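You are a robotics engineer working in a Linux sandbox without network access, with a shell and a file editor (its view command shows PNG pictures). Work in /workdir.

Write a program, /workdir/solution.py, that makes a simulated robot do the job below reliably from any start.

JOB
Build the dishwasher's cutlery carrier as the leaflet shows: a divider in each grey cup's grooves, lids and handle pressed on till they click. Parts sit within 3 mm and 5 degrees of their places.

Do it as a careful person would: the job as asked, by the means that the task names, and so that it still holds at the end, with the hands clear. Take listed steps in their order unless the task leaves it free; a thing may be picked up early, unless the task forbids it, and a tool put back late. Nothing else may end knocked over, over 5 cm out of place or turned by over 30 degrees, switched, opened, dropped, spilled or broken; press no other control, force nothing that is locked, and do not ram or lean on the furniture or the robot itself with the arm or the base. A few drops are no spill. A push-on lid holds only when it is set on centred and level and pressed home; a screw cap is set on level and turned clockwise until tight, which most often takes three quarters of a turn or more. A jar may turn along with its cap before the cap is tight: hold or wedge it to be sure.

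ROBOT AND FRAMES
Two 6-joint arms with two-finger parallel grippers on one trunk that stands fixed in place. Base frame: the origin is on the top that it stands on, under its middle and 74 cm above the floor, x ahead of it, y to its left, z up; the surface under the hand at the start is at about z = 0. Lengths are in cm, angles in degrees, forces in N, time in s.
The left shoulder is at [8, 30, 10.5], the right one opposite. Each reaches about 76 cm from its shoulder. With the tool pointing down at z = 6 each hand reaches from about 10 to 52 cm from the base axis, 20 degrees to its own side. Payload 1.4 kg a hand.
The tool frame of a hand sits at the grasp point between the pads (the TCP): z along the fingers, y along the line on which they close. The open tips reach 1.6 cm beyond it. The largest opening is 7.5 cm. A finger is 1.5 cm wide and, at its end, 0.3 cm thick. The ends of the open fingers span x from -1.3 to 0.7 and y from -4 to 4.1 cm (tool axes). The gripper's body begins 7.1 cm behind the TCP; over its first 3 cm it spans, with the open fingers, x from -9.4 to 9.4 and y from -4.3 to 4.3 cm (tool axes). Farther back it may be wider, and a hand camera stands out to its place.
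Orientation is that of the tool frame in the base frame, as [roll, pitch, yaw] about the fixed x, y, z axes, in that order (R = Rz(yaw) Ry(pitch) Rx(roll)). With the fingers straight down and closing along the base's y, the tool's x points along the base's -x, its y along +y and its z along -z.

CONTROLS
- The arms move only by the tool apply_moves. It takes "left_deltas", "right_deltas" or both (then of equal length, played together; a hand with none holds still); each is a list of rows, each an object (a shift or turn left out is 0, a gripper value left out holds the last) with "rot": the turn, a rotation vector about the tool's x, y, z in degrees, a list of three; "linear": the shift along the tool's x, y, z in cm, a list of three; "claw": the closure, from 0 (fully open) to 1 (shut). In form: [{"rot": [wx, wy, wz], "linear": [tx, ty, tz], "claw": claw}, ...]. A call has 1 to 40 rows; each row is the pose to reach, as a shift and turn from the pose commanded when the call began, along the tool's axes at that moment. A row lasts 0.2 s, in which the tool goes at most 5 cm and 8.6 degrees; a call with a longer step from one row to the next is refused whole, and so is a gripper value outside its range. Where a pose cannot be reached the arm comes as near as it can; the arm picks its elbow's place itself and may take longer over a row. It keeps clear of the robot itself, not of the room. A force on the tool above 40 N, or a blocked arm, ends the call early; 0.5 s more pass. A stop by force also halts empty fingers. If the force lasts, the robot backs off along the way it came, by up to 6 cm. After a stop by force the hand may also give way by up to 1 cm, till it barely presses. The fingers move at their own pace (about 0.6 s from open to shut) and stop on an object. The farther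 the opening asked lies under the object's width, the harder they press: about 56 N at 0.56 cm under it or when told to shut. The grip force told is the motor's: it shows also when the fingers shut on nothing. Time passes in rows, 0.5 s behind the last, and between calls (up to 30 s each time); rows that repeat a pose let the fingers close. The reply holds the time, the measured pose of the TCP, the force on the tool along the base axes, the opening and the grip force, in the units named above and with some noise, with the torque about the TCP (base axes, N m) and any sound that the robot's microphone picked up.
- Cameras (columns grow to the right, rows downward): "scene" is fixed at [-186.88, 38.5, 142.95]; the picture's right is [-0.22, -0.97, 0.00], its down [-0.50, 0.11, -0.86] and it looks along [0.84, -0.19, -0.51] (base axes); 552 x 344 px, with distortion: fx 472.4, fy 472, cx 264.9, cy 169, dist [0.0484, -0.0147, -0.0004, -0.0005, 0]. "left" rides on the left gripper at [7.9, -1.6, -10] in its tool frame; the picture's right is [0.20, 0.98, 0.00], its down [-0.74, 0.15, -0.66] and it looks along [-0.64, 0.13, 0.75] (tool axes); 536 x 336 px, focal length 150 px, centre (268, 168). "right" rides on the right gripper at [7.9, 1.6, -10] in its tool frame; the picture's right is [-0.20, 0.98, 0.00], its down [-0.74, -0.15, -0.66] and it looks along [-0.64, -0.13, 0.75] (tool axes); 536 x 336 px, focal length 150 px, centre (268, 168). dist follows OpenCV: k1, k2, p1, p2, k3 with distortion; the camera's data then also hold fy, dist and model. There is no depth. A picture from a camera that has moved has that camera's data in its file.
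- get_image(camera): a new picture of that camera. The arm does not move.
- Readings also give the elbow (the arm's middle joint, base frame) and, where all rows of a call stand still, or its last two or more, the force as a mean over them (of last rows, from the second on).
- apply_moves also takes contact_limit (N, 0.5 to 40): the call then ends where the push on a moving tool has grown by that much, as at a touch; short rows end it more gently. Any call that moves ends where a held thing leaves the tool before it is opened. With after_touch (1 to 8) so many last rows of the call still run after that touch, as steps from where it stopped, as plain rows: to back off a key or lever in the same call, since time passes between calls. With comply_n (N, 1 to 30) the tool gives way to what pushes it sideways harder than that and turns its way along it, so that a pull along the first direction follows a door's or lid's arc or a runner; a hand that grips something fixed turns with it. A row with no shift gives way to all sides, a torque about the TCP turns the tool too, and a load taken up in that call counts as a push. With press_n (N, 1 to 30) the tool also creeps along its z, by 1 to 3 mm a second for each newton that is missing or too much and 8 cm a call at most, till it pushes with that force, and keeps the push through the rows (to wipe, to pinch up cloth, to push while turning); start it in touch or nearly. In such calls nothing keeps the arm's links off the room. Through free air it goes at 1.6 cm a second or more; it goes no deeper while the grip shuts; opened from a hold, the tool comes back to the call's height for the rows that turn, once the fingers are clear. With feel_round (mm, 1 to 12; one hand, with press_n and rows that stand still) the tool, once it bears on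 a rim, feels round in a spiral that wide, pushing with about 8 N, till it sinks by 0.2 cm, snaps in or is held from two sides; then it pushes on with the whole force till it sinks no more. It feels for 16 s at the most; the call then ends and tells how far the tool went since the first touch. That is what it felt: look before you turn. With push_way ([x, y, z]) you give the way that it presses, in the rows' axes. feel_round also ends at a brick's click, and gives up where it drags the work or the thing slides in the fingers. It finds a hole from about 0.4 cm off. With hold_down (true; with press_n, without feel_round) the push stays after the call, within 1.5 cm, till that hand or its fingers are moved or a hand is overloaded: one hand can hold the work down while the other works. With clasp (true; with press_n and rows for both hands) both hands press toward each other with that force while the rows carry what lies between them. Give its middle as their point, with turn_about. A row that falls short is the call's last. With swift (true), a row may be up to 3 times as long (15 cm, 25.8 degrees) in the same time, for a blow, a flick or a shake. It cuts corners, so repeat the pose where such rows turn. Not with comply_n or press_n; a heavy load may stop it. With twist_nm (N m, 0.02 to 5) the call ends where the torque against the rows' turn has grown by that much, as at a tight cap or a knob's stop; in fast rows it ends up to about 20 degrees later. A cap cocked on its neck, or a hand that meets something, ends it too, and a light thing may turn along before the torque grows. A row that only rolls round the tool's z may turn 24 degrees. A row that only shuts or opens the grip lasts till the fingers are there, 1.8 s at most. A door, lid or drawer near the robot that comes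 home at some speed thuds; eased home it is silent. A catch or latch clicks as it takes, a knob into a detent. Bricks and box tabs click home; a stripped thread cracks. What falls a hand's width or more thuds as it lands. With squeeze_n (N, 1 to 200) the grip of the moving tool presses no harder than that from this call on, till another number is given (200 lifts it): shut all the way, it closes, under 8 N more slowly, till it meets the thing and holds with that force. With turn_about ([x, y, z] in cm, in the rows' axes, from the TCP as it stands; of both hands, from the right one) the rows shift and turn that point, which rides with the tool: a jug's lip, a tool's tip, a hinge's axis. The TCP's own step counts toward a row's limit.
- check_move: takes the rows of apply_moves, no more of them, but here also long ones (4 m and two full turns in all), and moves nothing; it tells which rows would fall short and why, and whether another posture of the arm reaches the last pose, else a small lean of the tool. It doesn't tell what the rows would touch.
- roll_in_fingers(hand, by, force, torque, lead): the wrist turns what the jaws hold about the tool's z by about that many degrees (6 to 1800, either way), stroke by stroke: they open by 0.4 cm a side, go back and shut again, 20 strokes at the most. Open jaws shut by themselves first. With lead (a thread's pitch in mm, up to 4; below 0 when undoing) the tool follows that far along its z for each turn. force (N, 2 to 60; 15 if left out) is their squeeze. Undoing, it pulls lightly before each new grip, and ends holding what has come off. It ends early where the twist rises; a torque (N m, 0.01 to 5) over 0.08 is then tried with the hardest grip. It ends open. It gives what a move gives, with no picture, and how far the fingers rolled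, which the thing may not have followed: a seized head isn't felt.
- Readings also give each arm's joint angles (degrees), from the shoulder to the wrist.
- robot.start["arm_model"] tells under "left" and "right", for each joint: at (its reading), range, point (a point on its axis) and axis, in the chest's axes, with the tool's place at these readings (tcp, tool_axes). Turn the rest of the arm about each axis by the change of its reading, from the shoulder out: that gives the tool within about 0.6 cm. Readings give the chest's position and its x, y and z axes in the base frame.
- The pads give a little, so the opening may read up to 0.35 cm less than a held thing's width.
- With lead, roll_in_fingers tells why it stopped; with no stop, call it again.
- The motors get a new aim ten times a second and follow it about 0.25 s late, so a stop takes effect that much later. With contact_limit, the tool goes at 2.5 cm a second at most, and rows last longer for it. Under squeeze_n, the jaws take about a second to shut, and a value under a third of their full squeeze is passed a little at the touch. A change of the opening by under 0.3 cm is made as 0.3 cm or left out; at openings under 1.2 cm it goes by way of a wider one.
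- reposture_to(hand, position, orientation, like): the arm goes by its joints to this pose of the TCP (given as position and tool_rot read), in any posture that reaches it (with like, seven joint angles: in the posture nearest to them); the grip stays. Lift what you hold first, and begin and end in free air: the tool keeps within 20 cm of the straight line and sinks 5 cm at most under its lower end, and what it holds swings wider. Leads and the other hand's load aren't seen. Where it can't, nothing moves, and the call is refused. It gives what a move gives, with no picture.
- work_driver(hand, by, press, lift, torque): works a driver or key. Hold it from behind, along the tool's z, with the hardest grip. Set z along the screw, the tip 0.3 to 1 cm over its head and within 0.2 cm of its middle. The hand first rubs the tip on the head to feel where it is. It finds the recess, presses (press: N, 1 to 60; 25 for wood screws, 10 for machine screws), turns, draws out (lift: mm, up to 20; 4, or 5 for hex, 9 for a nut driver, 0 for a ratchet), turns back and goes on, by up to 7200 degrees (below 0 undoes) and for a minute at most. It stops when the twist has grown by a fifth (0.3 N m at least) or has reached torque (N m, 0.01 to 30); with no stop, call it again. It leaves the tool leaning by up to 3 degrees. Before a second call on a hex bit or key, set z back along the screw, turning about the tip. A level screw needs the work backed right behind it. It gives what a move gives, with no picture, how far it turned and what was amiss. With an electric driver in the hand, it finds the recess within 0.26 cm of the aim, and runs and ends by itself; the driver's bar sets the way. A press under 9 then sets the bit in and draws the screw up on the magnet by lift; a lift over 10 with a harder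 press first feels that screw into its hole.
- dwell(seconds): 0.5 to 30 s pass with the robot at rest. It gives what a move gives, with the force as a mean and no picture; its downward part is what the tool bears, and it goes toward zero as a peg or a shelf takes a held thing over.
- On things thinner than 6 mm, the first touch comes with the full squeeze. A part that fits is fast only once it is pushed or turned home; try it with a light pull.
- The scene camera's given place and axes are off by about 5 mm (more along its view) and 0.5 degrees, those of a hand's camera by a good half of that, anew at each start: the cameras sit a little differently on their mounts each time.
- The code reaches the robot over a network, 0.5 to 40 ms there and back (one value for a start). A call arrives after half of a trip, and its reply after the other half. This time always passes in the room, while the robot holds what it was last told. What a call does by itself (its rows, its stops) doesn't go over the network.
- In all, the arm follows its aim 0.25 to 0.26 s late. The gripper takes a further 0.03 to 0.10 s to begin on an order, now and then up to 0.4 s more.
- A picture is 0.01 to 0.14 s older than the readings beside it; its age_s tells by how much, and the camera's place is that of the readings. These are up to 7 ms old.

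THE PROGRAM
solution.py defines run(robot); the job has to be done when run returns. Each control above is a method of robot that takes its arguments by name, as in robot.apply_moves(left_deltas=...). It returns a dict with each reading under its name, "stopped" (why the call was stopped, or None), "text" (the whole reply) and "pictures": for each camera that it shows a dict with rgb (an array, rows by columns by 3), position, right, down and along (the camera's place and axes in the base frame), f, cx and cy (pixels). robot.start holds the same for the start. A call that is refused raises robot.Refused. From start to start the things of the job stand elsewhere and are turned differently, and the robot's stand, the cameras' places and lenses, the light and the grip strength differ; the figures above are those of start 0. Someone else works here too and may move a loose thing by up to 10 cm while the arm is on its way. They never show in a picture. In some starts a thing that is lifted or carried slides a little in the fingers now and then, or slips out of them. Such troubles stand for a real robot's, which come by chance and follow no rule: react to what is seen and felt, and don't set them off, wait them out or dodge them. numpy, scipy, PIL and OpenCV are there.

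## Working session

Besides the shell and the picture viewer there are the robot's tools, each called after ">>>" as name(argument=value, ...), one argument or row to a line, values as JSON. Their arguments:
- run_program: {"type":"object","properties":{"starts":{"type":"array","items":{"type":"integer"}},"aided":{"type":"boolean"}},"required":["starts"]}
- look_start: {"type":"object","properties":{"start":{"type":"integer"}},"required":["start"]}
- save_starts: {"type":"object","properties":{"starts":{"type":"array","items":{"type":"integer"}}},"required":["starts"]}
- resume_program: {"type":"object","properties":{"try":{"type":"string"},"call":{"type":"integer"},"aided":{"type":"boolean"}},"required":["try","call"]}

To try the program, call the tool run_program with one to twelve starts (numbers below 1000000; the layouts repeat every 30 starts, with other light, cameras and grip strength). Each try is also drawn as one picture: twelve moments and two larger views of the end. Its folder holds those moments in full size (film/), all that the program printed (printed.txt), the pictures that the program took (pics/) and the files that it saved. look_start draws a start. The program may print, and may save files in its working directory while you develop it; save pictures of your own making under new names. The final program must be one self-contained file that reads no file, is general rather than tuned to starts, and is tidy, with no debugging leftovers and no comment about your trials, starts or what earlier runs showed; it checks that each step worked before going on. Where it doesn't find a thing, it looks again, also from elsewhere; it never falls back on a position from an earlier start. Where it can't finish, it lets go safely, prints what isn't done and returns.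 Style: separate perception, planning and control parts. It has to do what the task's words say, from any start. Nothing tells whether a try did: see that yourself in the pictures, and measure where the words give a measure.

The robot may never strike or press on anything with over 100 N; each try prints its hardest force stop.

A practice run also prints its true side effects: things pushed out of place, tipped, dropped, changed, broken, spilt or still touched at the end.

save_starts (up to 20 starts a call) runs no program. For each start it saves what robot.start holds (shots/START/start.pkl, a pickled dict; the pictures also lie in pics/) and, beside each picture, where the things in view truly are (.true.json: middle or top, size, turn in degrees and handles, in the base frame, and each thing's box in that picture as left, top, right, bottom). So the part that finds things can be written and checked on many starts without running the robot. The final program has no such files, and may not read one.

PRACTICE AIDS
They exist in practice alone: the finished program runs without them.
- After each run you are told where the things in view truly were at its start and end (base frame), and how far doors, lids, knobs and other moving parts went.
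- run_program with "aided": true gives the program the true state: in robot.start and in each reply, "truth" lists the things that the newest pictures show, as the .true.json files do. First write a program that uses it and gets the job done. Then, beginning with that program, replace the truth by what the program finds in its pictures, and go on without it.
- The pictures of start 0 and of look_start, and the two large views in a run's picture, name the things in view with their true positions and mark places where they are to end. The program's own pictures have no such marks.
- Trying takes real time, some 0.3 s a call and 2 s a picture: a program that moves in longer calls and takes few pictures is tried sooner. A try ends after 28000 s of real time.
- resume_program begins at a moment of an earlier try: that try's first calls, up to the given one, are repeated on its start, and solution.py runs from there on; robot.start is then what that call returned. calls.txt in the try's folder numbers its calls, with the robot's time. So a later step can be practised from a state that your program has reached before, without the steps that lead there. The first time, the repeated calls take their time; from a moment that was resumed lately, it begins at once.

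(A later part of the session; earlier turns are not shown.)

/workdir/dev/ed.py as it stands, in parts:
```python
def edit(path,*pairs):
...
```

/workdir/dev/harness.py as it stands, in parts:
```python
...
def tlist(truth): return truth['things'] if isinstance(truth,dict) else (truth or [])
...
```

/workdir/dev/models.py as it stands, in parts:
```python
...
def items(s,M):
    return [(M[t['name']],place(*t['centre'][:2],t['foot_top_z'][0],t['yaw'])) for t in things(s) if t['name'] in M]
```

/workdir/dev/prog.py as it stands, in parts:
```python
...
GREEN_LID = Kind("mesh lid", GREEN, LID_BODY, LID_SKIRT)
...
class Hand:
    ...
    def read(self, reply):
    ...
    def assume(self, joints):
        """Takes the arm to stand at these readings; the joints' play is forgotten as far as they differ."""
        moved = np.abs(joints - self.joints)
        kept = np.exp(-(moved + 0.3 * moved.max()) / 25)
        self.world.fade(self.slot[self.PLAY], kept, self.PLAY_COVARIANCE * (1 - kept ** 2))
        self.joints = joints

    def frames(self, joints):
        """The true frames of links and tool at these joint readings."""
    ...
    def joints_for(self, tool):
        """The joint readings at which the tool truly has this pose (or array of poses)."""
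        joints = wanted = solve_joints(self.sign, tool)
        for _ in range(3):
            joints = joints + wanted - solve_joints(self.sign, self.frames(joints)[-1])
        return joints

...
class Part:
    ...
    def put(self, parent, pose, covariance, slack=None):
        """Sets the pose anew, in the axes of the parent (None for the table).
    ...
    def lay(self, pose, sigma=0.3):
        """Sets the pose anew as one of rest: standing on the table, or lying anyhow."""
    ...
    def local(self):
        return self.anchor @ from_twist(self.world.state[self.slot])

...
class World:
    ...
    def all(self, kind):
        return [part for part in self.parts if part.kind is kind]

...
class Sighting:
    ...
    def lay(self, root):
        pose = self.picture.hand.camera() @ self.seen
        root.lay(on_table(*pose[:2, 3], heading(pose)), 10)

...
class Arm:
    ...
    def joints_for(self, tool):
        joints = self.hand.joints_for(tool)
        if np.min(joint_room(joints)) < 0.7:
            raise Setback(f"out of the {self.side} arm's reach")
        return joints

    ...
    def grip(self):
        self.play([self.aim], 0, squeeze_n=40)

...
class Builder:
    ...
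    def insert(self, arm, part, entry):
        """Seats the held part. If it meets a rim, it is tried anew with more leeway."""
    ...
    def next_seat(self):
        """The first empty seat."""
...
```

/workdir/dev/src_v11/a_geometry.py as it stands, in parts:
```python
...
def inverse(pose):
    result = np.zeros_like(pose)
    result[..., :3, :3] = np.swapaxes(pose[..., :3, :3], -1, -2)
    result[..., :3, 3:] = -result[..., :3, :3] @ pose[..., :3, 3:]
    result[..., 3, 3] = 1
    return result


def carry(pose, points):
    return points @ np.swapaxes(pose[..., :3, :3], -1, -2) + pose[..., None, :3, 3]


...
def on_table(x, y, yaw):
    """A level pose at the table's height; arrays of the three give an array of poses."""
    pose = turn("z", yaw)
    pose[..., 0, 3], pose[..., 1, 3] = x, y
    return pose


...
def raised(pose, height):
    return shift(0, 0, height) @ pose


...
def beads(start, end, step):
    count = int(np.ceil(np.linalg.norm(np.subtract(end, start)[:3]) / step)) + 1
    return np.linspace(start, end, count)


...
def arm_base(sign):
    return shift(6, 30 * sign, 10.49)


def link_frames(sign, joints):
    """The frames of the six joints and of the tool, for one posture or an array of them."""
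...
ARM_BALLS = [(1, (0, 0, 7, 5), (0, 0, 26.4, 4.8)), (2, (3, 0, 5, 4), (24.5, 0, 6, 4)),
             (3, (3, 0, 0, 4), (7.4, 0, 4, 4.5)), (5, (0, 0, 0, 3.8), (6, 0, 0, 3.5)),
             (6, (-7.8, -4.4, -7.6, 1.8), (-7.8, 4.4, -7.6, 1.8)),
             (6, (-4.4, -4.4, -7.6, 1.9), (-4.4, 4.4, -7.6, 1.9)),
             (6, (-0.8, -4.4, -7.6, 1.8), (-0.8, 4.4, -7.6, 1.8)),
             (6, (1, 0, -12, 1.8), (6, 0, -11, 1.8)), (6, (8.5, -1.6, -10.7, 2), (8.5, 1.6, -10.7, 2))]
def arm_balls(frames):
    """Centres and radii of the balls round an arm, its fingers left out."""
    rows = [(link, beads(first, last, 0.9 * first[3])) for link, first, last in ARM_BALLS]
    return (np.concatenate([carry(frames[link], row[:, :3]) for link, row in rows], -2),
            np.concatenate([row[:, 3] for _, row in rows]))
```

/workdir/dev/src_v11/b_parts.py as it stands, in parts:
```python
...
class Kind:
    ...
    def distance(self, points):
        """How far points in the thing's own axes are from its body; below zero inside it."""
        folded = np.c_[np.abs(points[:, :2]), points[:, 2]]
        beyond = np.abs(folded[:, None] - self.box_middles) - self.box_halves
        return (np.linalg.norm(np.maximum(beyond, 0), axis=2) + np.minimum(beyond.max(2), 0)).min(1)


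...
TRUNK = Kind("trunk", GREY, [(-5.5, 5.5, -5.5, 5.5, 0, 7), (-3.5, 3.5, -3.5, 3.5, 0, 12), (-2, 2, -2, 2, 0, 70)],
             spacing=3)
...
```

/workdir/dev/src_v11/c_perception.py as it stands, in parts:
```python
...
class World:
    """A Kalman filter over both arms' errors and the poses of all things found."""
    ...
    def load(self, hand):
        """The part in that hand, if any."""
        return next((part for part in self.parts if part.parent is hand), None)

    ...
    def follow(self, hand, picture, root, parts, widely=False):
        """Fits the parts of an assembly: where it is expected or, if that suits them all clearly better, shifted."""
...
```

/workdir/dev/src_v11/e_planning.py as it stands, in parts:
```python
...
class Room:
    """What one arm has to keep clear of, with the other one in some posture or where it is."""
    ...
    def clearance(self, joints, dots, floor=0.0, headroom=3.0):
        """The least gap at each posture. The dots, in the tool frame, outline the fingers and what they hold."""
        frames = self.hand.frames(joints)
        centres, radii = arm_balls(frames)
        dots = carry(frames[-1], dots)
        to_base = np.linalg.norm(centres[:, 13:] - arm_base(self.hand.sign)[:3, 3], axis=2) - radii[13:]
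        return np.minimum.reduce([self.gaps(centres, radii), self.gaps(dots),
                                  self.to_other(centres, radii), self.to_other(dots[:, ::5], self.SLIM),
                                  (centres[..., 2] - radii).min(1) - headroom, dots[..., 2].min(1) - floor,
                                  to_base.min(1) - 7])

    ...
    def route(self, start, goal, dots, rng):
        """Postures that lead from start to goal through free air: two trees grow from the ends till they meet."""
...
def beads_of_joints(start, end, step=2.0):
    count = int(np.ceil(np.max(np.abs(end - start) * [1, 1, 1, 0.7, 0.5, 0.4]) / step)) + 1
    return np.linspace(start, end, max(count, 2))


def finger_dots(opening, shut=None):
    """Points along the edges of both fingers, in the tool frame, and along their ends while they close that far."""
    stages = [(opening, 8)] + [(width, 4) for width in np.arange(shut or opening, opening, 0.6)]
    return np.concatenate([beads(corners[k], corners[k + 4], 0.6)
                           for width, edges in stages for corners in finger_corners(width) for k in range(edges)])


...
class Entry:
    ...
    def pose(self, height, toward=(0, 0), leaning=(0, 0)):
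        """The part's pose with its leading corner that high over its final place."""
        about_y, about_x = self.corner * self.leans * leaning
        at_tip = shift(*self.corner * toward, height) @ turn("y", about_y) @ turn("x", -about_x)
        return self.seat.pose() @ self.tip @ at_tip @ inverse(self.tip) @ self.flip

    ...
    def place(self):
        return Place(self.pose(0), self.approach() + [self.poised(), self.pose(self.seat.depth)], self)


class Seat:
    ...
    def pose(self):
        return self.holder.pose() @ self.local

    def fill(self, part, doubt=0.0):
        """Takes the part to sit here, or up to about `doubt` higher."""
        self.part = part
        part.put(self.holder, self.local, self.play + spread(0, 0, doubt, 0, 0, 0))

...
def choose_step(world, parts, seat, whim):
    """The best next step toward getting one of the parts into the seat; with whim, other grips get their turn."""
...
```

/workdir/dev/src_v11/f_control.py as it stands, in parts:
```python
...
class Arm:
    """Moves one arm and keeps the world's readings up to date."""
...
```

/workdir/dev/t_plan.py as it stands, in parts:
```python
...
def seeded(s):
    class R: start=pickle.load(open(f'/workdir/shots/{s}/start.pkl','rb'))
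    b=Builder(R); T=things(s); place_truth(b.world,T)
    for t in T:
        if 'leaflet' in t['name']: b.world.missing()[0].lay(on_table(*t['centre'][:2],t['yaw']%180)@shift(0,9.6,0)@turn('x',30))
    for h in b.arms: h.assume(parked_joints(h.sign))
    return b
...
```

View /workdir/runs/026_start129/film.png

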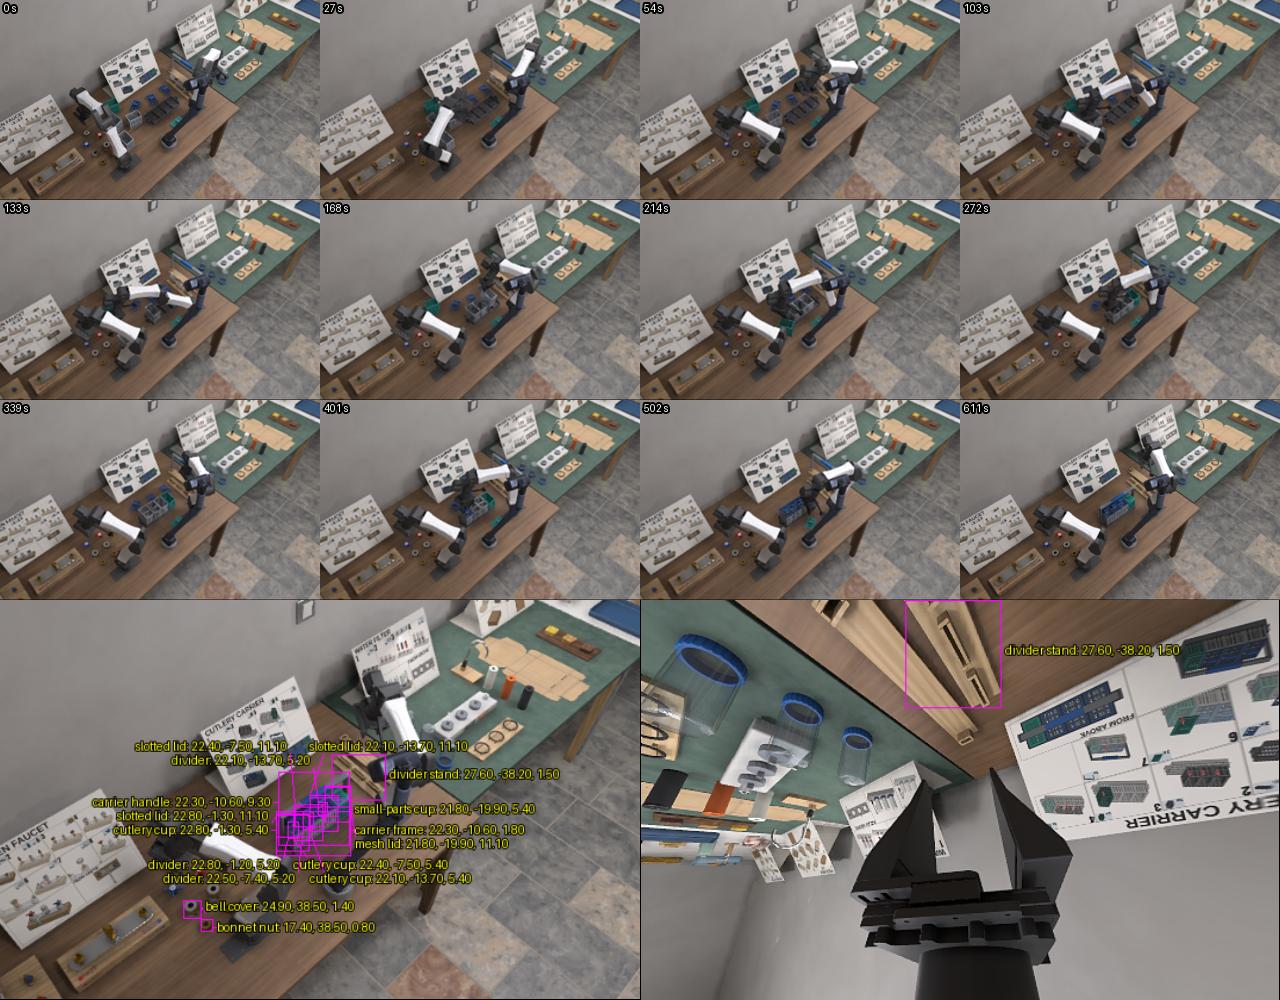

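```bash
cd /workdir; ls runs/026_start129 | head; grep -n -i "stop" runs/026_start129/calls.txt | cut -c1-300 | head; sed -n 300,303p runs/026_start129/calls.txt | cut -c1-200; cat dev/raw.py; ls runs/026_start126/pics | grep -c png
```

```text
calls.txt
film
film.png
pics
printed.txt
solution.py
300 488.4 s apply_moves
301 490.2 s apply_moves
302 490.2 s get_image
303 495.5 s apply_moves
"""raw.py RUN 'indices' cols scale crop : plain pictures of a run without log"""
import sys,glob,os,cv2,numpy as np
run=sys.argv[1]; F=sorted(glob.glob(f'/workdir/runs/{run}/pics/*.png'),key=lambda f:int(os.path.basename(f).split('_')[0]))[3:]
idx=eval(sys.argv[2]); cols=int(sys.argv[3]); S=float(sys.argv[4]); c=eval(sys.argv[5]) if len(sys.argv)>5 else (0,0,536,336)
ims=[]
for i in idx:
    im=cv2.imread(F[i])[c[1]:c[3],c[0]:c[2]]; im=(255*(im/255.)**.8).astype(np.uint8); im=cv2.resize(im,None,fx=S,fy=S,interpolation=cv2.INTER_CUBIC)
    cv2.putText(im,str(i),(3,16),0,.6,(0,255,255),2); ims.append(im)
while len(ims)%cols: ims.append(ims[0]*0)
cv2.imwrite('/workdir/dev/m.png',np.vstack([np.hstack(ims[k:k+cols]) for k in range(0,len(ims),cols)]))
189
```

```bash
cd /workdir; awk '{printf "%s:%s%s ", $1,$2,substr($4,1,1)}' runs/026_start129/calls.txt | tr ' ' '\n' | sed -n '283,345p' | tr '\n' ' '; echo; grep -n get_image runs/026_start129/calls.txt | awk '{print NR-1":"$2}' | tail -32 | tr '\n' ' '; python3 dev/raw.py 026_start129 "list(range(103,115))" 4 0.6; cat runs/026_start129/printed.txt
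```

```text
283:466.2a 284:467.7a 285:469.2a 286:471.6a 287:472.7a 288:474.6a 289:474.6g 290:477.0a 291:477.0g 292:478.8a 293:478.8g 294:480.8a 295:481.7a 296:483.1a 297:484.8a 298:484.8g 299:486.9a 300:488.4a 301:490.2a 302:490.2g 303:495.5a 304:495.5g 305:495.7g 306:501.8a 307:501.8g 308:502.1g 309:507.4a 310:507.5g 311:514.5a 312:514.6g 313:516.2a 314:516.2g 315:518.0a 316:519.5a 317:521.3a 318:521.3g 319:525.6a 320:525.6g 321:527.1a 322:527.1g 323:528.1a 324:532.2a 325:532.3g 326:534.1a 327:535.8a 328:537.3a 329:538.8a 330:541.1a 331:542.3a 332:544.2a 333:544.2g 334:548.4a 335:548.4g 336:549.8a 337:549.8g 338:551.4a 339:553.9a 340:555.4a 341:555.4g 342:557.0a 343:557.0g 344:561.0a 345:561.0g 
95:456.2 96:462.5 97:474.6 98:477.0 99:478.8 100:484.8 101:490.2 102:495.5 103:495.7 104:501.8 105:502.1 106:507.5 107:514.6 108:516.2 109:521.3 110:525.6 111:527.1 112:532.3 113:544.2 114:548.4 115:549.8 116:555.4 117:557.0 118:561.0 119:563.6 120:568.5 121:568.7 122:571.3 123:571.5 124:585.2 125:585.3 126:601.7 Setback: the right arm was stopped on its way
Setback: the mesh lid slipped out of the fingers
The carrier is built.
```

View /workdir/dev/m.png

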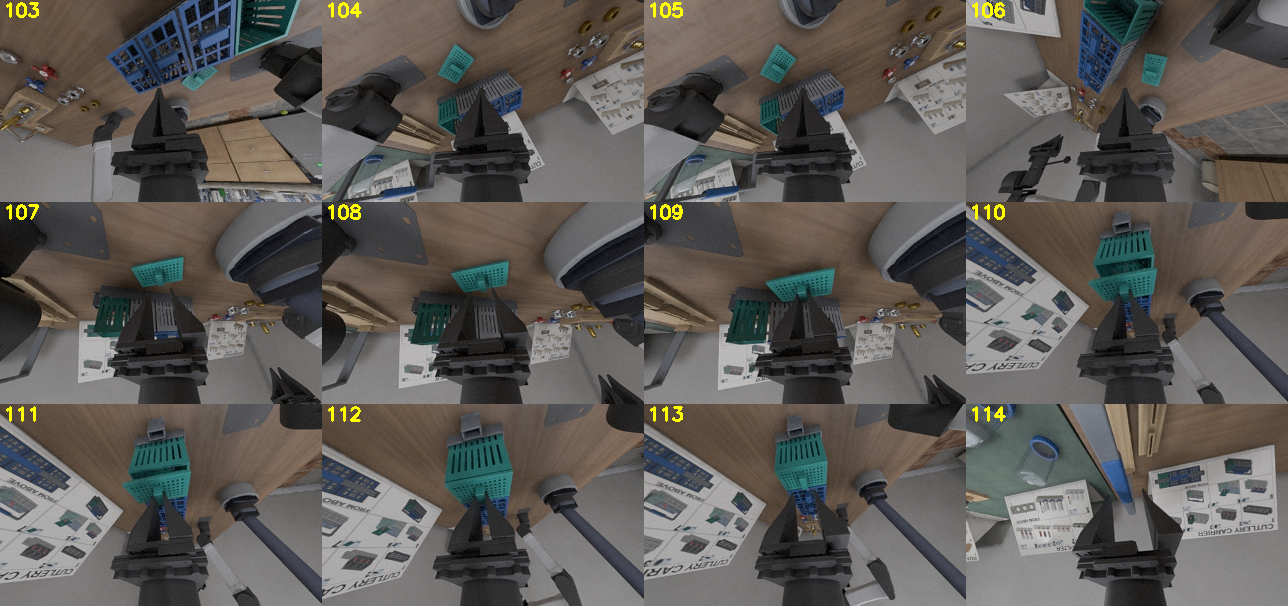

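```bash
cd /workdir; cat > solution.py <<'F'
import pickle
def run(robot):
    s=robot.start; print(s['text'][:1200]); pickle.dump({k:v for k,v in s.items() if k!='pictures'},open('s.pkl','wb'))
    robot.get_image(camera='right'); robot.get_image(camera='scene'); robot.get_image(camera='left')
F
grep -n get_image runs/026_start126/calls.txt | awk '{print NR-1":"$1":"$2}' | cut -d: -f1,3,4 | tail -80 | tr '\n' ' '
```

```text
106:303:505.9 107:306:508.6 108:309:513.9 109:317:525.8 110:319:529.8 111:321:531.3 112:326:537.5 113:328:542.3 114:330:544.9 115:332:549.8 116:333:549.9 117:335:551.0 118:336:551.2 119:340:563.2 120:341:563.4 121:343:566.0 122:344:566.3 123:347:568.7 124:348:569.0 125:352:581.8 126:353:582.0 127:355:584.3 128:356:584.6 129:359:587.0 130:360:587.3 131:365:601.0 132:366:601.2 133:368:603.5 134:369:603.9 135:372:606.3 136:373:606.6 137:377:619.4 138:378:619.6 139:383:629.7 140:385:632.4 141:387:637.0 142:388:637.3 143:390:638.9 144:391:639.1 145:396:652.1 146:397:652.4 147:399:654.7 148:400:655.3 149:402:656.8 150:403:657.1 151:407:669.5 152:408:669.8 153:410:672.1 154:411:672.5 155:413:674.0 156:414:674.2 157:418:687.1 158:419:687.3 159:421:689.6 160:422:690.2 161:425:692.2 162:426:692.5 163:430:705.1 164:431:705.4 165:436:718.2 166:438:720.7 167:440:726.7 168:441:726.9 169:444:729.0 170:445:729.2 171:449:740.8 172:450:741.0 173:454:745.0 174:457:751.7 175:459:753.4 176:465:760.7 177:467:765.9 178:469:768.6 179:471:773.3 180:472:773.4 181:475:776.1 182:476:776.2 183:480:788.1 184:481:788.3 185:491:805.3 
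```

>>> resume_program(
  try="026_start129",
  call=299,
)

```text
start 129: the program ran to its end; ended at 487 s after 3 calls; force stops 1, the hardest at 40 N; side effects: cb lid3 is still touched; picture: runs/027_start129/film.png
truly, at the start (base frame, cm): carrier frame middle [21.4, -14.9, 1.8], turned -90.0 degrees; cutlery cup middle [26.3, 6.5, 5.0], turned -10.0 degrees; divider middle [19.8, -37.7, 5.7], turned -4.0 degrees; cutlery cup middle [32.7, 17.4, 5.0], turned -84.0 degrees; divider middle [27.6, -38.2, 5.7], turned -4.0 degrees; cutlery cup middle [17.2, 20.5, 5.0], turned 92.0 degrees; divider middle [35.4, -38.7, 5.7], turned -4.0 degrees; small-parts cup middle [44.4, 11.1, 5.0], turned -13.0 degrees; slotted lid middle [33.6, -29.3, 1.3], turned 87.0 degrees; slotted lid middle [37.2, -3.7, 1.3], turned -152.0 degrees; slotted lid middle [33.6, -16.2, 1.3], turned -106.0 degrees; mesh lid middle [7.2, -15.4, 1.3], turned 3.0 degrees; carrier handle middle [30.3, -46.7, 10.1], turned 0.0 degrees; hot handle middle [33.9, 29.0, 1.3], turned -70.0 degrees; dome nut middle [41.4, 34.0, 1.1], turned -90.0 degrees; filter housing middle [10.4, -67.0, 6.0], turned -90.0 degrees
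truly, at the end (base frame, cm): carrier frame middle [22.3, -10.7, 1.8], turned -93.0 degrees; cutlery cup middle [22.8, -1.3, 5.4], turned -93.0 degrees; divider middle [22.1, -13.7, 5.2], turned 87.0 degrees; cutlery cup middle [22.4, -7.5, 5.4], turned -93.0 degrees; divider middle [22.8, -1.3, 5.2], turned 87.0 degrees; cutlery cup middle [22.1, -13.8, 5.4], turned 87.0 degrees; divider middle [22.5, -7.5, 5.2], turned 87.0 degrees; small-parts cup middle [21.8, -20.0, 5.4], turned -93.0 degrees; slotted lid middle [22.8, -1.3, 11.1], turned 87.0 degrees; slotted lid middle [22.1, -13.8, 11.1], turned 87.0 degrees; slotted lid middle [22.4, -7.5, 11.1], turned -93.0 degrees; mesh lid middle [7.3, -15.5, 4.9], turned 6.0 degrees; carrier handle middle [30.3, -46.7, 10.1], turned 0.0 degrees; bell cover middle [24.9, 38.5, 1.4], turned -90.0 degrees; bonnet nut middle [17.4, 38.5, 0.8], turned -90.0 degrees; bell cover middle [24.9, 30.0, 1.4], turned -90.0 degrees
t: 486.9
left_position: [24.16, 38.59, 26.09]
left_tool_rot: [179.9, 30.2, -154.8]
left_wrist_force: [-0.3, 0.5, -0.4]
left_wrist_torque: [0.03, -0.01, 0.02]
left_grip_width: 2.62
left_finger_force: 0.1
left_joint angles: [-25.3, -24.2, 0.0, 92.9, 81.1, 90.0, -0.1]
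left_elbow: [-1.99, 26.2, 34.6]
right_position: [5.97, -14.22, 8.11]
right_tool_rot: [174.1, 13.0, -176.9]
right_wrist_force: [0.0, -0.1, -1.4]
right_wrist_torque: [0.0, 0.04, 0.0]
right_grip_width: 1.19
right_finger_force: 32.3
right_joint angles: [87.5, -32.2, 0.0, 136.6, 68.2, 102.3, 82.9]
right_elbow: [5.51, -42.09, 32.8]
right joints allow a turn about the tool's z of: [30.0, -230.0]
chest position: [-0.01, 0.0, 10.48]
chest axes: [[1.0, 0.0, 0.0], [0.0, 1.0, 0.0], [0.0, 0.0, 1.0]]
stops so far: 1, the hardest at 40 N
stopped in row 5 (right hand): the force on the tool passed its limit at 40 N (the readings are from after the stop); the commanded pose is now the measured one
```

```bash
cd /workdir; ls runs/027_start129/pics; python3 - <<'F'
import cv2,glob,numpy as np
F=sorted(glob.glob('/workdir/runs/027_start129/pics/*.png'))
sc=[f for f in F if 'scene' in f][-1]; r=[f for f in F if 'right' in f][-1]
a=cv2.imread(sc)[60:260,200:420]; a=cv2.resize(a,None,fx=2.6,fy=2.6,interpolation=cv2.INTER_CUBIC); b=cv2.imread(r); b=cv2.resize(b,None,fx=a.shape[0]/336,fy=a.shape[0]/336)
cv2.imwrite('/workdir/dev/m.png',(255*(np.hstack([a,b])/255.)**.7).astype(np.uint8))
F
sed -n '/^ARM_BALLS/,$p' src/a_geometry.py | head -12; grep -n "def link_frames" -B22 -A16 src/a_geometry.py
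```

```text
338_right.json
338_right.png
339_scene.json
339_scene.png
340_left.json
340_left.png
ARM_BALLS = [(1, (0, 0, 7, 5), (0, 0, 26.4, 4.8)), (2, (3, 0, 5, 4), (24.5, 0, 6, 4)),
             (3, (3, 0, 0, 4), (7.4, 0, 4, 4.5)), (5, (0, 0, 0, 3.8), (6, 0, 0, 3.5)),
             (6, (-7.8, -4.4, -7.6, 1.8), (-7.8, 4.4, -7.6, 1.8)),
             (6, (-4.4, -4.4, -7.6, 1.9), (-4.4, 4.4, -7.6, 1.9)),
             (6, (-0.8, -4.4, -7.6, 1.8), (-0.8, 4.4, -7.6, 1.8)),
             (6, (1, 0, -12, 1.8), (6, 0, -11, 1.8)), (6, (8.5, -1.6, -10.7, 2), (8.5, 1.6, -10.7, 2))]


def arm_balls(frames):
    """Centres and radii of the balls round an arm, its fingers left out."""
    rows = [(link, beads(first, last, 0.9 * first[3])) for link, first, last in ARM_BALLS]
    return (np.concatenate([carry(frames[link], row[:, :3]) for link, row in rows], -2),
115-
116-def beads(start, end, step):
117-    count = int(np.ceil(np.linalg.norm(np.subtract(end, start)[:3]) / step)) + 1
118-    return np.linspace(start, end, count)
119-
120-
121-# ======================================================================================
122-# The robot's build
123-# ======================================================================================
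124-
125-SIDES = {"left": 1, "right": -1}
126-JOINT_LOW = np.array([-148.0, -88, 2, -88, 2, -118])
127-JOINT_HIGH = np.array([173.0, 118, 175, 88, 178, 118])
128-UPPER_ARM, FOREARM, WRIST_LINK = 26.4, np.array([24.5, 0, 6.0]), 7.4
129-TOOL = shift(16.63, 0, -4.4) @ turn("y", 90)
130-OPEN = 7.5
131-
132-
133-def arm_base(sign):
134-    return shift(6, 30 * sign, 10.49)
135-
136-
137:def link_frames(sign, joints):
138-    """The frames of the six joints and of the tool, for one posture or an array of them."""
139-    q = np.moveaxis(joints, -1, 0)
140-    steps = [turn("z", -sign * q[0]),
141-             shift(2, 0, 0) @ turn("y", q[1]),
142-             shift(0, 0, UPPER_ARM) @ turn("y", q[2] - 90),
143-             shift(*FOREARM) @ turn("y", q[3]),
144-             shift(WRIST_LINK, 0, 0) @ turn("z", sign * (q[4] - 90)),
145-             turn("x", -sign * q[5]),
146-             TOOL]
147-    return list(itertools.accumulate(steps, np.matmul, initial=arm_base(sign)))[1:]
148-
149-
150-def joint_axes(sign, frames):
151-    """Each joint's twist per radian, as columns, in the base frame."""
152-    columns = [(-sign, 2), (1, 1), (1, 1), (1, 1), (sign, 2), (-sign, 0)]
153-    axes = np.stack([way * f[..., :3, k] for (way, k), f in zip(columns, frames)], -2)
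```

View /workdir/dev/m.png

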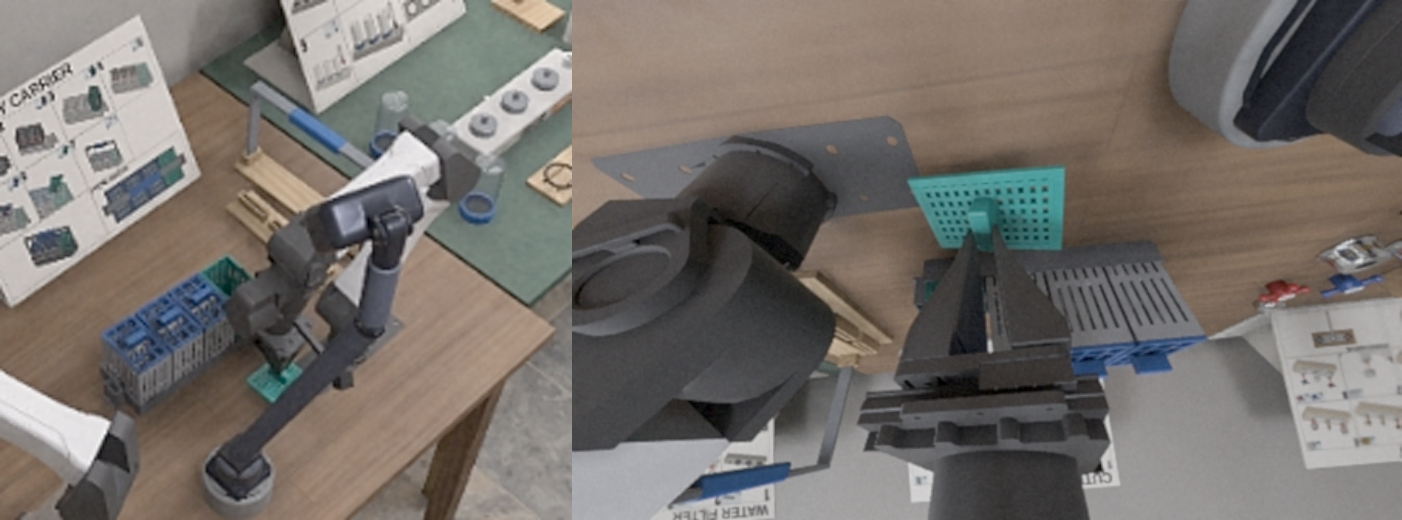

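```bash
cd /workdir/dev; cat > t_129.py <<'F'
from harness import *
s=pickle.load(open('/workdir/runs/027_start129/s.pkl','rb')); q=np.delete(s['right_joint angles'],2)
c,r=arm_balls(link_frames(-1,q)); grp=np.concatenate([[k]*len(beads(a,b,.9*a[3])) for k,(l,a,b) in enumerate(ARM_BALLS)])
d=TRUNK.distance(c)-r
for k in range(len(ARM_BALLS)):
    i=np.nonzero(grp==k)[0]; j=i[d[i].argmin()]; print(k,c[j].round(1),r[j].round(1),'trunk %.1f'%d[j],'base %.1f'%(np.linalg.norm(c[i]-[6,-30,10.5],axis=1)-r[i]).min())
J=json.load(open('/workdir/runs/027_start129/pics/339_scene.json')); im=cv2.imread('/workdir/runs/027_start129/pics/339_scene.png'); S=5
im=cv2.resize((255*(im/255.)**.7).astype(np.uint8),None,fx=S,fy=S,interpolation=cv2.INTER_CUBIC)
R=np.array([J['right'],J['down'],J['along']]); f=J.get('f',J.get('fx'))
def px(p): v=R@(p-np.array(J['position'])); return (np.array([f*v[0]/v[2]+J['cx'],f*v[1]/v[2]+J['cy']])*S),f/v[2]*S
for p,rr in zip(c,r): u,k=px(p); cv2.circle(im,tuple(np.int32(u)),int(rr*k),(0,255,255),1)
for p in TRUNK.plain.points: cv2.circle(im,tuple(np.int32(px(p)[0])),1,(0,0,255),2)
cv2.imwrite('m.png',im[90*S:260*S,250*S:400*S])
F
python3 t_129.py
```

```text
0 [  5.9 -31.7  16.4] 5.0 trunk 22.9 base 1.2
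1 [  6.6 -16.9  32.5] 4.0 trunk 11.5 base 20.3
2 [  6.8 -11.9  25.7] 4.5 trunk 6.5 base 19.1
3 [  6.6 -15.9  25.2] 3.8 trunk 10.9 base 13.9
4 [ 11.6 -10.3  17.7] 1.8 trunk 10.2 base 12.3
5 [  8.2 -10.5  16.9] 1.9 trunk 7.9 base 10.6
6 [  4.7 -10.7  16.1] 1.8 trunk 6.6 base 9.8
7 [ -2.3 -15.8  17.4] 1.8 trunk 11.6 base 15.5
8 [ -4.8 -14.3  16.7] 2.0 trunk 9.9 base 15.4
```

View /workdir/dev/m.png

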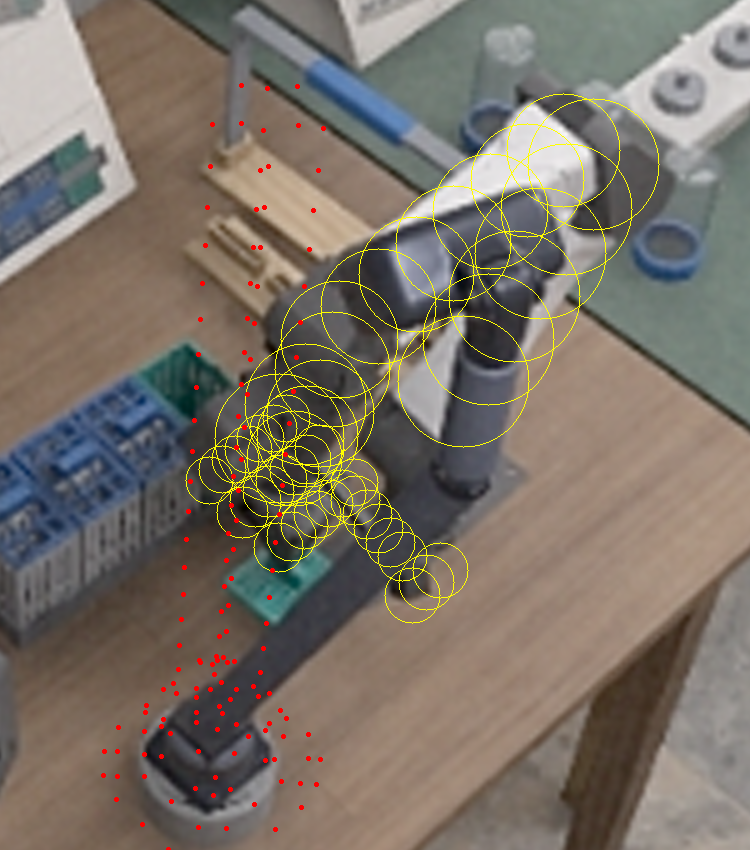

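```bash
cd /workdir/dev; cat > t_mast.py <<'F'
from harness import *
import glob
ims=[]
for run in eval(sys.argv[1]):
    p=glob.glob(f'/workdir/runs/{run}/pics/000_scene.png')[0]; J=json.load(open(p[:-3]+'json')); im=cv2.imread(p); S=2
    im=cv2.resize((255*(im/255.)**.7).astype(np.uint8),None,fx=S,fy=S,interpolation=cv2.INTER_CUBIC)
    R=np.array([J['right'],J['down'],J['along']]); f=J.get('f',J.get('fx'))
    def px(p): v=R@(p-np.array(J['position'])); return np.array([f*v[0]/v[2]+J['cx'],f*v[1]/v[2]+J['cy']])*S
    for z in range(0,70,10): cv2.circle(im,tuple(np.int32(px(np.array([0,0,z])))),2,(0,0,255),-1)
    for x in range(-10,-50,-10): cv2.circle(im,tuple(np.int32(px(np.array([x,0,0])))),2,(0,255,255),-1)
    u=np.int32(px(np.array([0,0,25]))); im=cv2.copyMakeBorder(im,200,200,200,200,0)[u[1]+30:u[1]+350,u[0]+60:u[0]+360]
    cv2.putText(im,run[9:]+' '+str(np.int32(J['position'])),(3,16),0,.5,(0,255,255),1); ims.append(im)
cv2.imwrite('m.png',np.vstack([np.hstack(ims[k:k+4]) for k in range(0,len(ims),4)]))
F
python3 t_mast.py "['026_start%d'%s for s in (120,121,123,124,126,127,129,130)]"; grep -l "head pan" /workdir/runs/02*/trace.txt | tr '\n' ' '
```

```text
/workdir/runs/020_start74/trace.txt /workdir/runs/020_start77/trace.txt /workdir/runs/021_start81/trace.txt /workdir/runs/024_start77/trace.txt /workdir/runs/025_start110/trace.txt /workdir/runs/025_start77/trace.txt 
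```

View /workdir/dev/m.png

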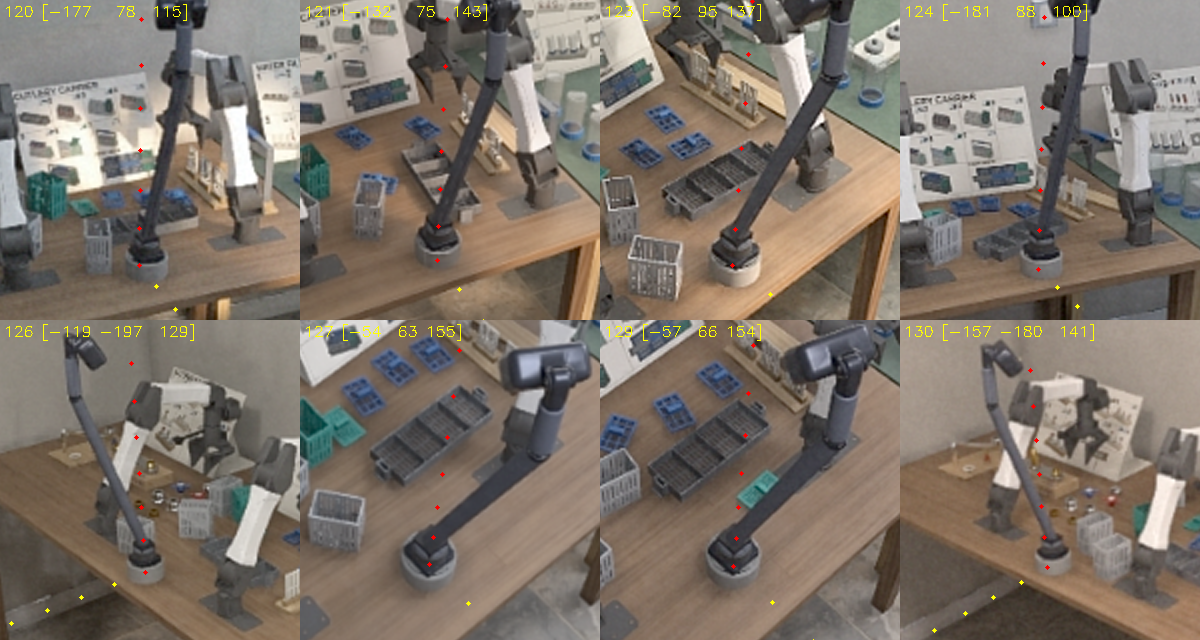

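```bash
cd /workdir; python3 dev/raw.py 026_start129 "[99,100,101]" 3 0.8; cp dev/m.png /tmp/a.png; python3 dev/raw.py 026_start126 "[118,120,126,142,146,170]" 3 0.8; python3 -c "
import cv2,numpy as np; cv2.imwrite('dev/m.png',np.vstack([cv2.imread('/tmp/a.png'),cv2.imread('dev/m.png')]))"; python3 - <<'F'
import json,glob,os
F=sorted(glob.glob('/workdir/runs/026_start129/pics/*.json'),key=lambda f:int(os.path.basename(f).split('_')[0])); F=[f for f in F if 'true' not in f][3:]
for i in (99,100,101): J=json.load(open(F[i])); print(i,[round(x,1) for x in J['position']],[round(x,2) for x in J['along']])
F
```

```text
99 [-5.4, -13.2, 14.2] [0.83, -0.06, -0.56]
100 [-4.6, -13.0, 13.7] [0.83, -0.07, -0.56]
101 [-1.6, -17.6, 20.6] [0.81, 0.35, -0.46]
```

View /workdir/dev/m.png

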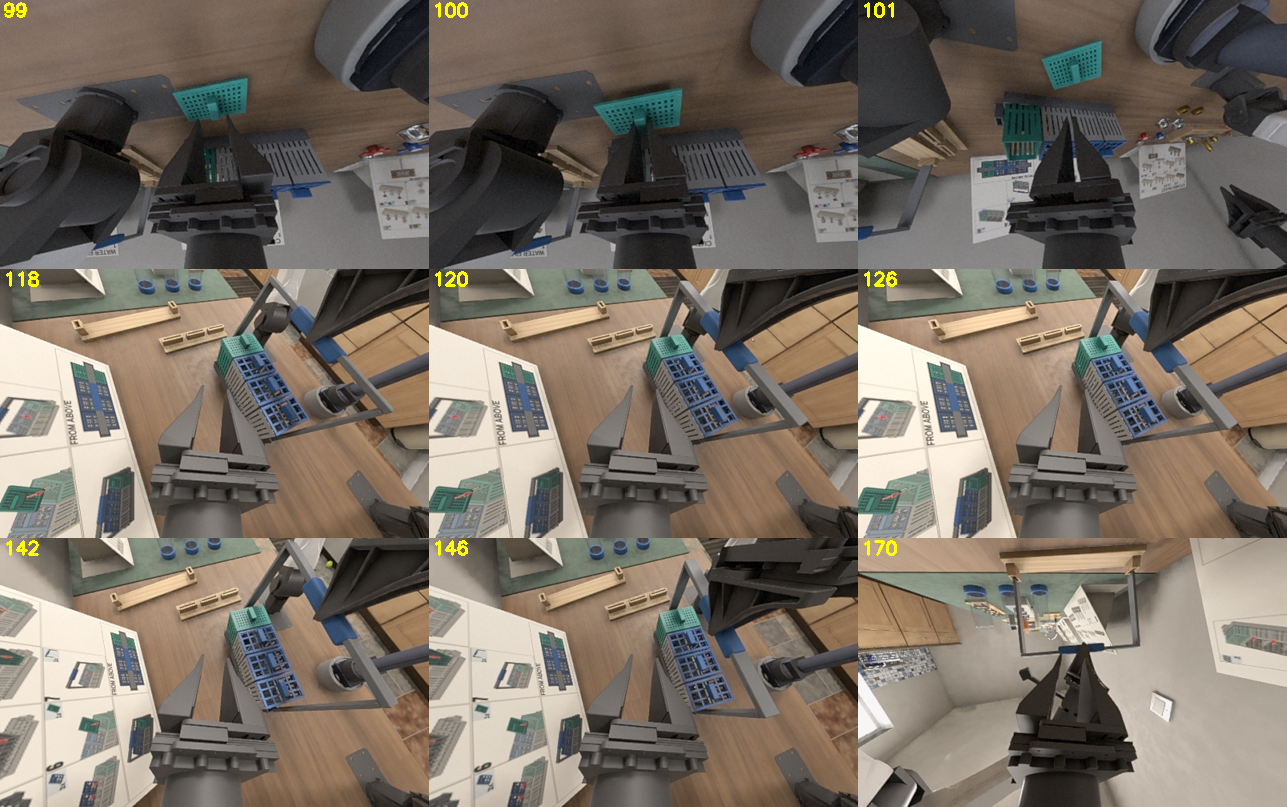

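```bash
cd /workdir; cat > solution.py <<'F'
def run(robot):
    print(robot.start['text'][-700:]); r=robot.get_image(camera='right'); r=robot.get_image(camera='left')
    T=r['truth']; T=T['things'] if isinstance(T,dict) else T
    for t in T:
        if t['name'] in('carrier handle','carrier frame'): print({k:v for k,v in t.items() if k!='box'})
F
sed -n 329,342p runs/026_start126/calls.txt | tr '\n' ';'
```

```text
329 544.9 s apply_moves;330 544.9 s get_image;331 549.8 s apply_moves;332 549.8 s get_image;333 549.9 s get_image;334 551.0 s apply_moves;335 551.0 s get_image;336 551.2 s get_image;337 552.3 s apply_moves;338 558.0 s apply_moves;339 563.2 s apply_moves;340 563.2 s get_image;341 563.4 s get_image;342 566.0 s apply_moves;
```

>>> resume_program(
  try="026_start126",
  call=339,
  aided=true,
)

```text
start 126: the program ran to its end; ended at 563 s after 2 calls; force stops 0; side effects: cb handle is still touched; picture: runs/028_start126/film.png
truly, at the start (base frame, cm): carrier frame middle [22.6, -12.4, 1.8], turned 87.0 degrees; cutlery cup middle [5.4, 12.7, 5.0], turned 13.0 degrees; divider middle [19.9, -38.5, 5.7], turned 4.0 degrees; cutlery cup middle [41.5, 17.9, 5.0], turned -83.0 degrees; divider middle [27.7, -38.0, 5.7], turned 4.0 degrees; cutlery cup middle [25.0, 11.0, 5.0], turned -139.0 degrees; divider middle [35.5, -37.5, 5.7], turned 4.0 degrees; small-parts cup middle [43.2, 8.3, 5.0], turned 79.0 degrees; slotted lid middle [37.5, -28.8, 1.3], turned -91.0 degrees; slotted lid middle [46.3, -11.1, 1.3], turned 90.0 degrees; slotted lid middle [45.6, -19.3, 1.3], turned -83.0 degrees; mesh lid middle [35.8, -1.7, 1.3], turned -67.0 degrees; carrier handle middle [43.9, -49.7, 10.1], turned 8.0 degrees; hot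 handle middle [38.9, 29.0, 1.3], turned -70.0 degrees; dome nut middle [46.4, 34.0, 1.1], turned -90.0 degrees; cold handle middle [38.9, 39.0, 1.3], turned -35.0 degrees
truly, at the end (base frame, cm): carrier frame middle [22.8, -12.5, 1.8], turned 87.0 degrees; cutlery cup middle [23.0, -9.4, 5.4], turned -94.0 degrees; divider middle [22.6, -15.6, 5.2], turned 86.0 degrees; cutlery cup middle [22.6, -15.6, 5.4], turned 86.0 degrees; divider middle [23.0, -9.4, 5.2], turned 86.0 degrees; cutlery cup middle [23.4, -3.1, 5.4], turned -93.0 degrees; divider middle [23.4, -3.1, 5.2], turned 86.0 degrees; small-parts cup middle [22.2, -21.8, 5.4], turned 86.0 degrees; slotted lid middle [23.0, -9.4, 11.1], turned -94.0 degrees; slotted lid middle [23.4, -3.1, 11.1], turned 86.0 degrees; slotted lid middle [22.6, -15.6, 11.1], turned -94.0 degrees; mesh lid middle [22.2, -21.8, 11.1], turned -94.0 degrees; carrier handle middle [22.6, -12.6, 12.2], turned 86.0 degrees; carrier leaflet middle [63.4, -13.7, 13.3], turned -89.0 degrees; divider stand middle [27.7, -37.9, 1.5], turned 4.0 degrees; bell cover middle [29.9, 30.0, 1.4], turned -90.0 degrees
178.4, -65.7, -117.8]
left_wrist_force: [0.6, 0.7, 0.5]
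left_wrist_torque: [0.01, 0.0, -0.02]
left_grip_width: 2.64
left_finger_force: 0.1
left_joint angles: [30.7, 49.0, 0.0, 48.7, 80.1, 24.3, 93.2]
left_elbow: [24.9, 18.79, 27.8]
right_position: [22.02, -12.13, 20.96]
right_tool_rot: [-177.5, 32.4, -95.2]
right_wrist_force: [-1.4, -2.9, 7.9]
right_wrist_torque: [0.2, 0.14, 0.04]
right_grip_width: 2.31
right_finger_force: 33.3
right_joint angles: [40.7, -20.7, 0.0, 104.0, 70.5, 70.0, -38.7]
right_elbow: [0.41, -34.81, 35.2]
right joints allow a turn about the tool's z of: [170.0, -80.0]
chest position: [0.0, -0.0, 10.49]
chest axes: [[1.0, 0.0, 0.0001], [0.0, 1.0, 0.0], [-0.0001, 0.0, 1.0]]
{'name': 'carrier frame', 'centre': [22.8, -12.5, 1.8], 'size': [29.6, 9.7, 3.6], 'yaw': 87.0, 'tilt': 0, 'foot_top_z': [0.0, 3.6]}
{'name': 'carrier handle', 'centre': [22.6, -12.6, 12.2], 'size': [28.1, 2.4, 17.8], 'yaw': 86.0, 'tilt': 3, 'foot_top_z': [3.0, 21.4]}
```

```bash
cd /workdir; python3 - <<'F'
import sys; sys.path.insert(0,'dev'); from ed import edit
edit('src/e_planning.py',
'''        to_base = np.linalg.norm(centres[:, 13:] - arm_base(self.hand.sign)[:3, 3], axis=2) - radii[13:]
''','',
'''                                  (centres[..., 2] - radii).min(1) - headroom, dots[..., 2].min(1) - floor,
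                                  to_base.min(1) - 7])''','''                                  (to_bases(centres) - radii)[:, 13:].min(1), to_bases(dots).min(1),
                                  (centres[..., 2] - radii).min(1) - headroom, dots[..., 2].min(1) - floor])''')
s=open('src/a_geometry.py').read()
a='''            np.concatenate([row[:, 3] for _, row in rows]))
'''
assert s.count(a)==1
s=s.replace(a,a+'''

def to_bases(points):
    """How far points are from the columns that the arms stand on."""
    x, y, z = np.moveaxis(points, -1, 0)
    ahead, aside, top = arm_base(1)[:3, 3]
    return np.sqrt((x - ahead) ** 2 + (np.abs(y) - aside) ** 2 + np.maximum(z - top, 0) ** 2) - 7
''')
open('src/a_geometry.py','w').write(s)
F
python3 dev/build.py; cd dev; cat > t_129b.py <<'F'
from t_plan import *
import prog
b=seeded(9); w=b.world; h=w.hands['right']; b.frame.lay(on_table(22.3,-10.7,87)); 
for n in range(10):
    seat=b.next_seat(); p=[p for p in w.stock if p.kind is seat.kind and all(p is not o.part for o in b.seats)][0]; seat.fill(p)
seat=b.next_seat(); lid=w.all(GREEN_LID)[0]; st=choose_step(w,[lid],seat,0); print(st.cost,st.hand.side,st.place.entry is not None)
q=h.joints_for(raised(lid.pose(),3)@st.grip.pose); goal=h.joints_for(st.place.way[0]@st.grip.pose); h.assume(q); lid.put(h,inverse(st.grip.pose),np.eye(6)*1e-4); print(q.round(),goal.round())
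dots=np.r_[finger_dots(1.1),carry(lid.local(),lid.kind.dots)]; tb=prog.to_bases
for mode in (0,1):
  prog.to_bases=tb if mode else (lambda p: tb(p) if p.shape[1]<60 else tb(p)*0+9); res=[]
  for seed in range(8):
    r=Room(w,h).route(q,goal,dots,np.random.default_rng(seed)); path=np.concatenate([beads_of_joints(a,c) for a,c in zip(r,r[1:])]); res.append(tb(carry(h.frames(path)[-1],dots)).min().round(1))
  print(mode,res)
F
python3 t_129b.py; (timeout 500 python3 t_routes.py ra.pkl 3 ra.pkl.hard > /tmp/r.txt 2>&1 &); timeout 500 python3 t_plan.py "range(30)" > /tmp/p.txt 2>&1; grep -c . /tmp/p.txt; grep -- "-----\|?" /tmp/p.txt | cut -c1-230; cat /tmp/r.txt
```

```text
3.4791912792509514 right True
[ 87. -29. 139.  68. 106.  84.] [ 39. -20. 113.  77.  85. -48.]
0 [np.float64(3.0), np.float64(3.0), np.float64(3.0), np.float64(3.0), np.float64(3.0), np.float64(2.6), np.float64(3.0), np.float64(3.0)]
1 [np.float64(3.0), np.float64(3.0), np.float64(3.0), np.float64(3.0), np.float64(3.0), np.float64(2.6), np.float64(3.0), np.float64(3.0)]
30
42 routes; cpu mean 0.88 max 1.9; effort 122 2 hard; failed 0 {}
```

```bash
cd /workdir; cat > solution.py <<'F'
import sys; sys.path.insert(0,'/workdir/dev')
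from harness import *
def run(robot):
    class R: pass
    r=robot.apply_moves(right_deltas=[{}]*2); R.start=r; R.apply_moves=robot.apply_moves; R.Refused=robot.Refused
    w=World(); arm=Arm(R,w,'right'); q0=arm.aim.copy(); q1=np.array([87.5,-32.2,136.6,68.2,102.3,82.9]); print(q0.round(1))
    for k in np.arange(0.5,4.1,.5):
        ok=arm.follow([arm.aim,q0+k*(q1-q0)],1.0); r=robot.get_image(camera='right'); T=[t for t in tlist(r['truth']) if t['name']=='mesh lid']
        r=robot.dwell(seconds=.5); print(k,ok,r['right_position'],r['right_wrist_force'],r['right_grip_width'],T and T[0]['centre'])
F
```

```text
(no output)
```

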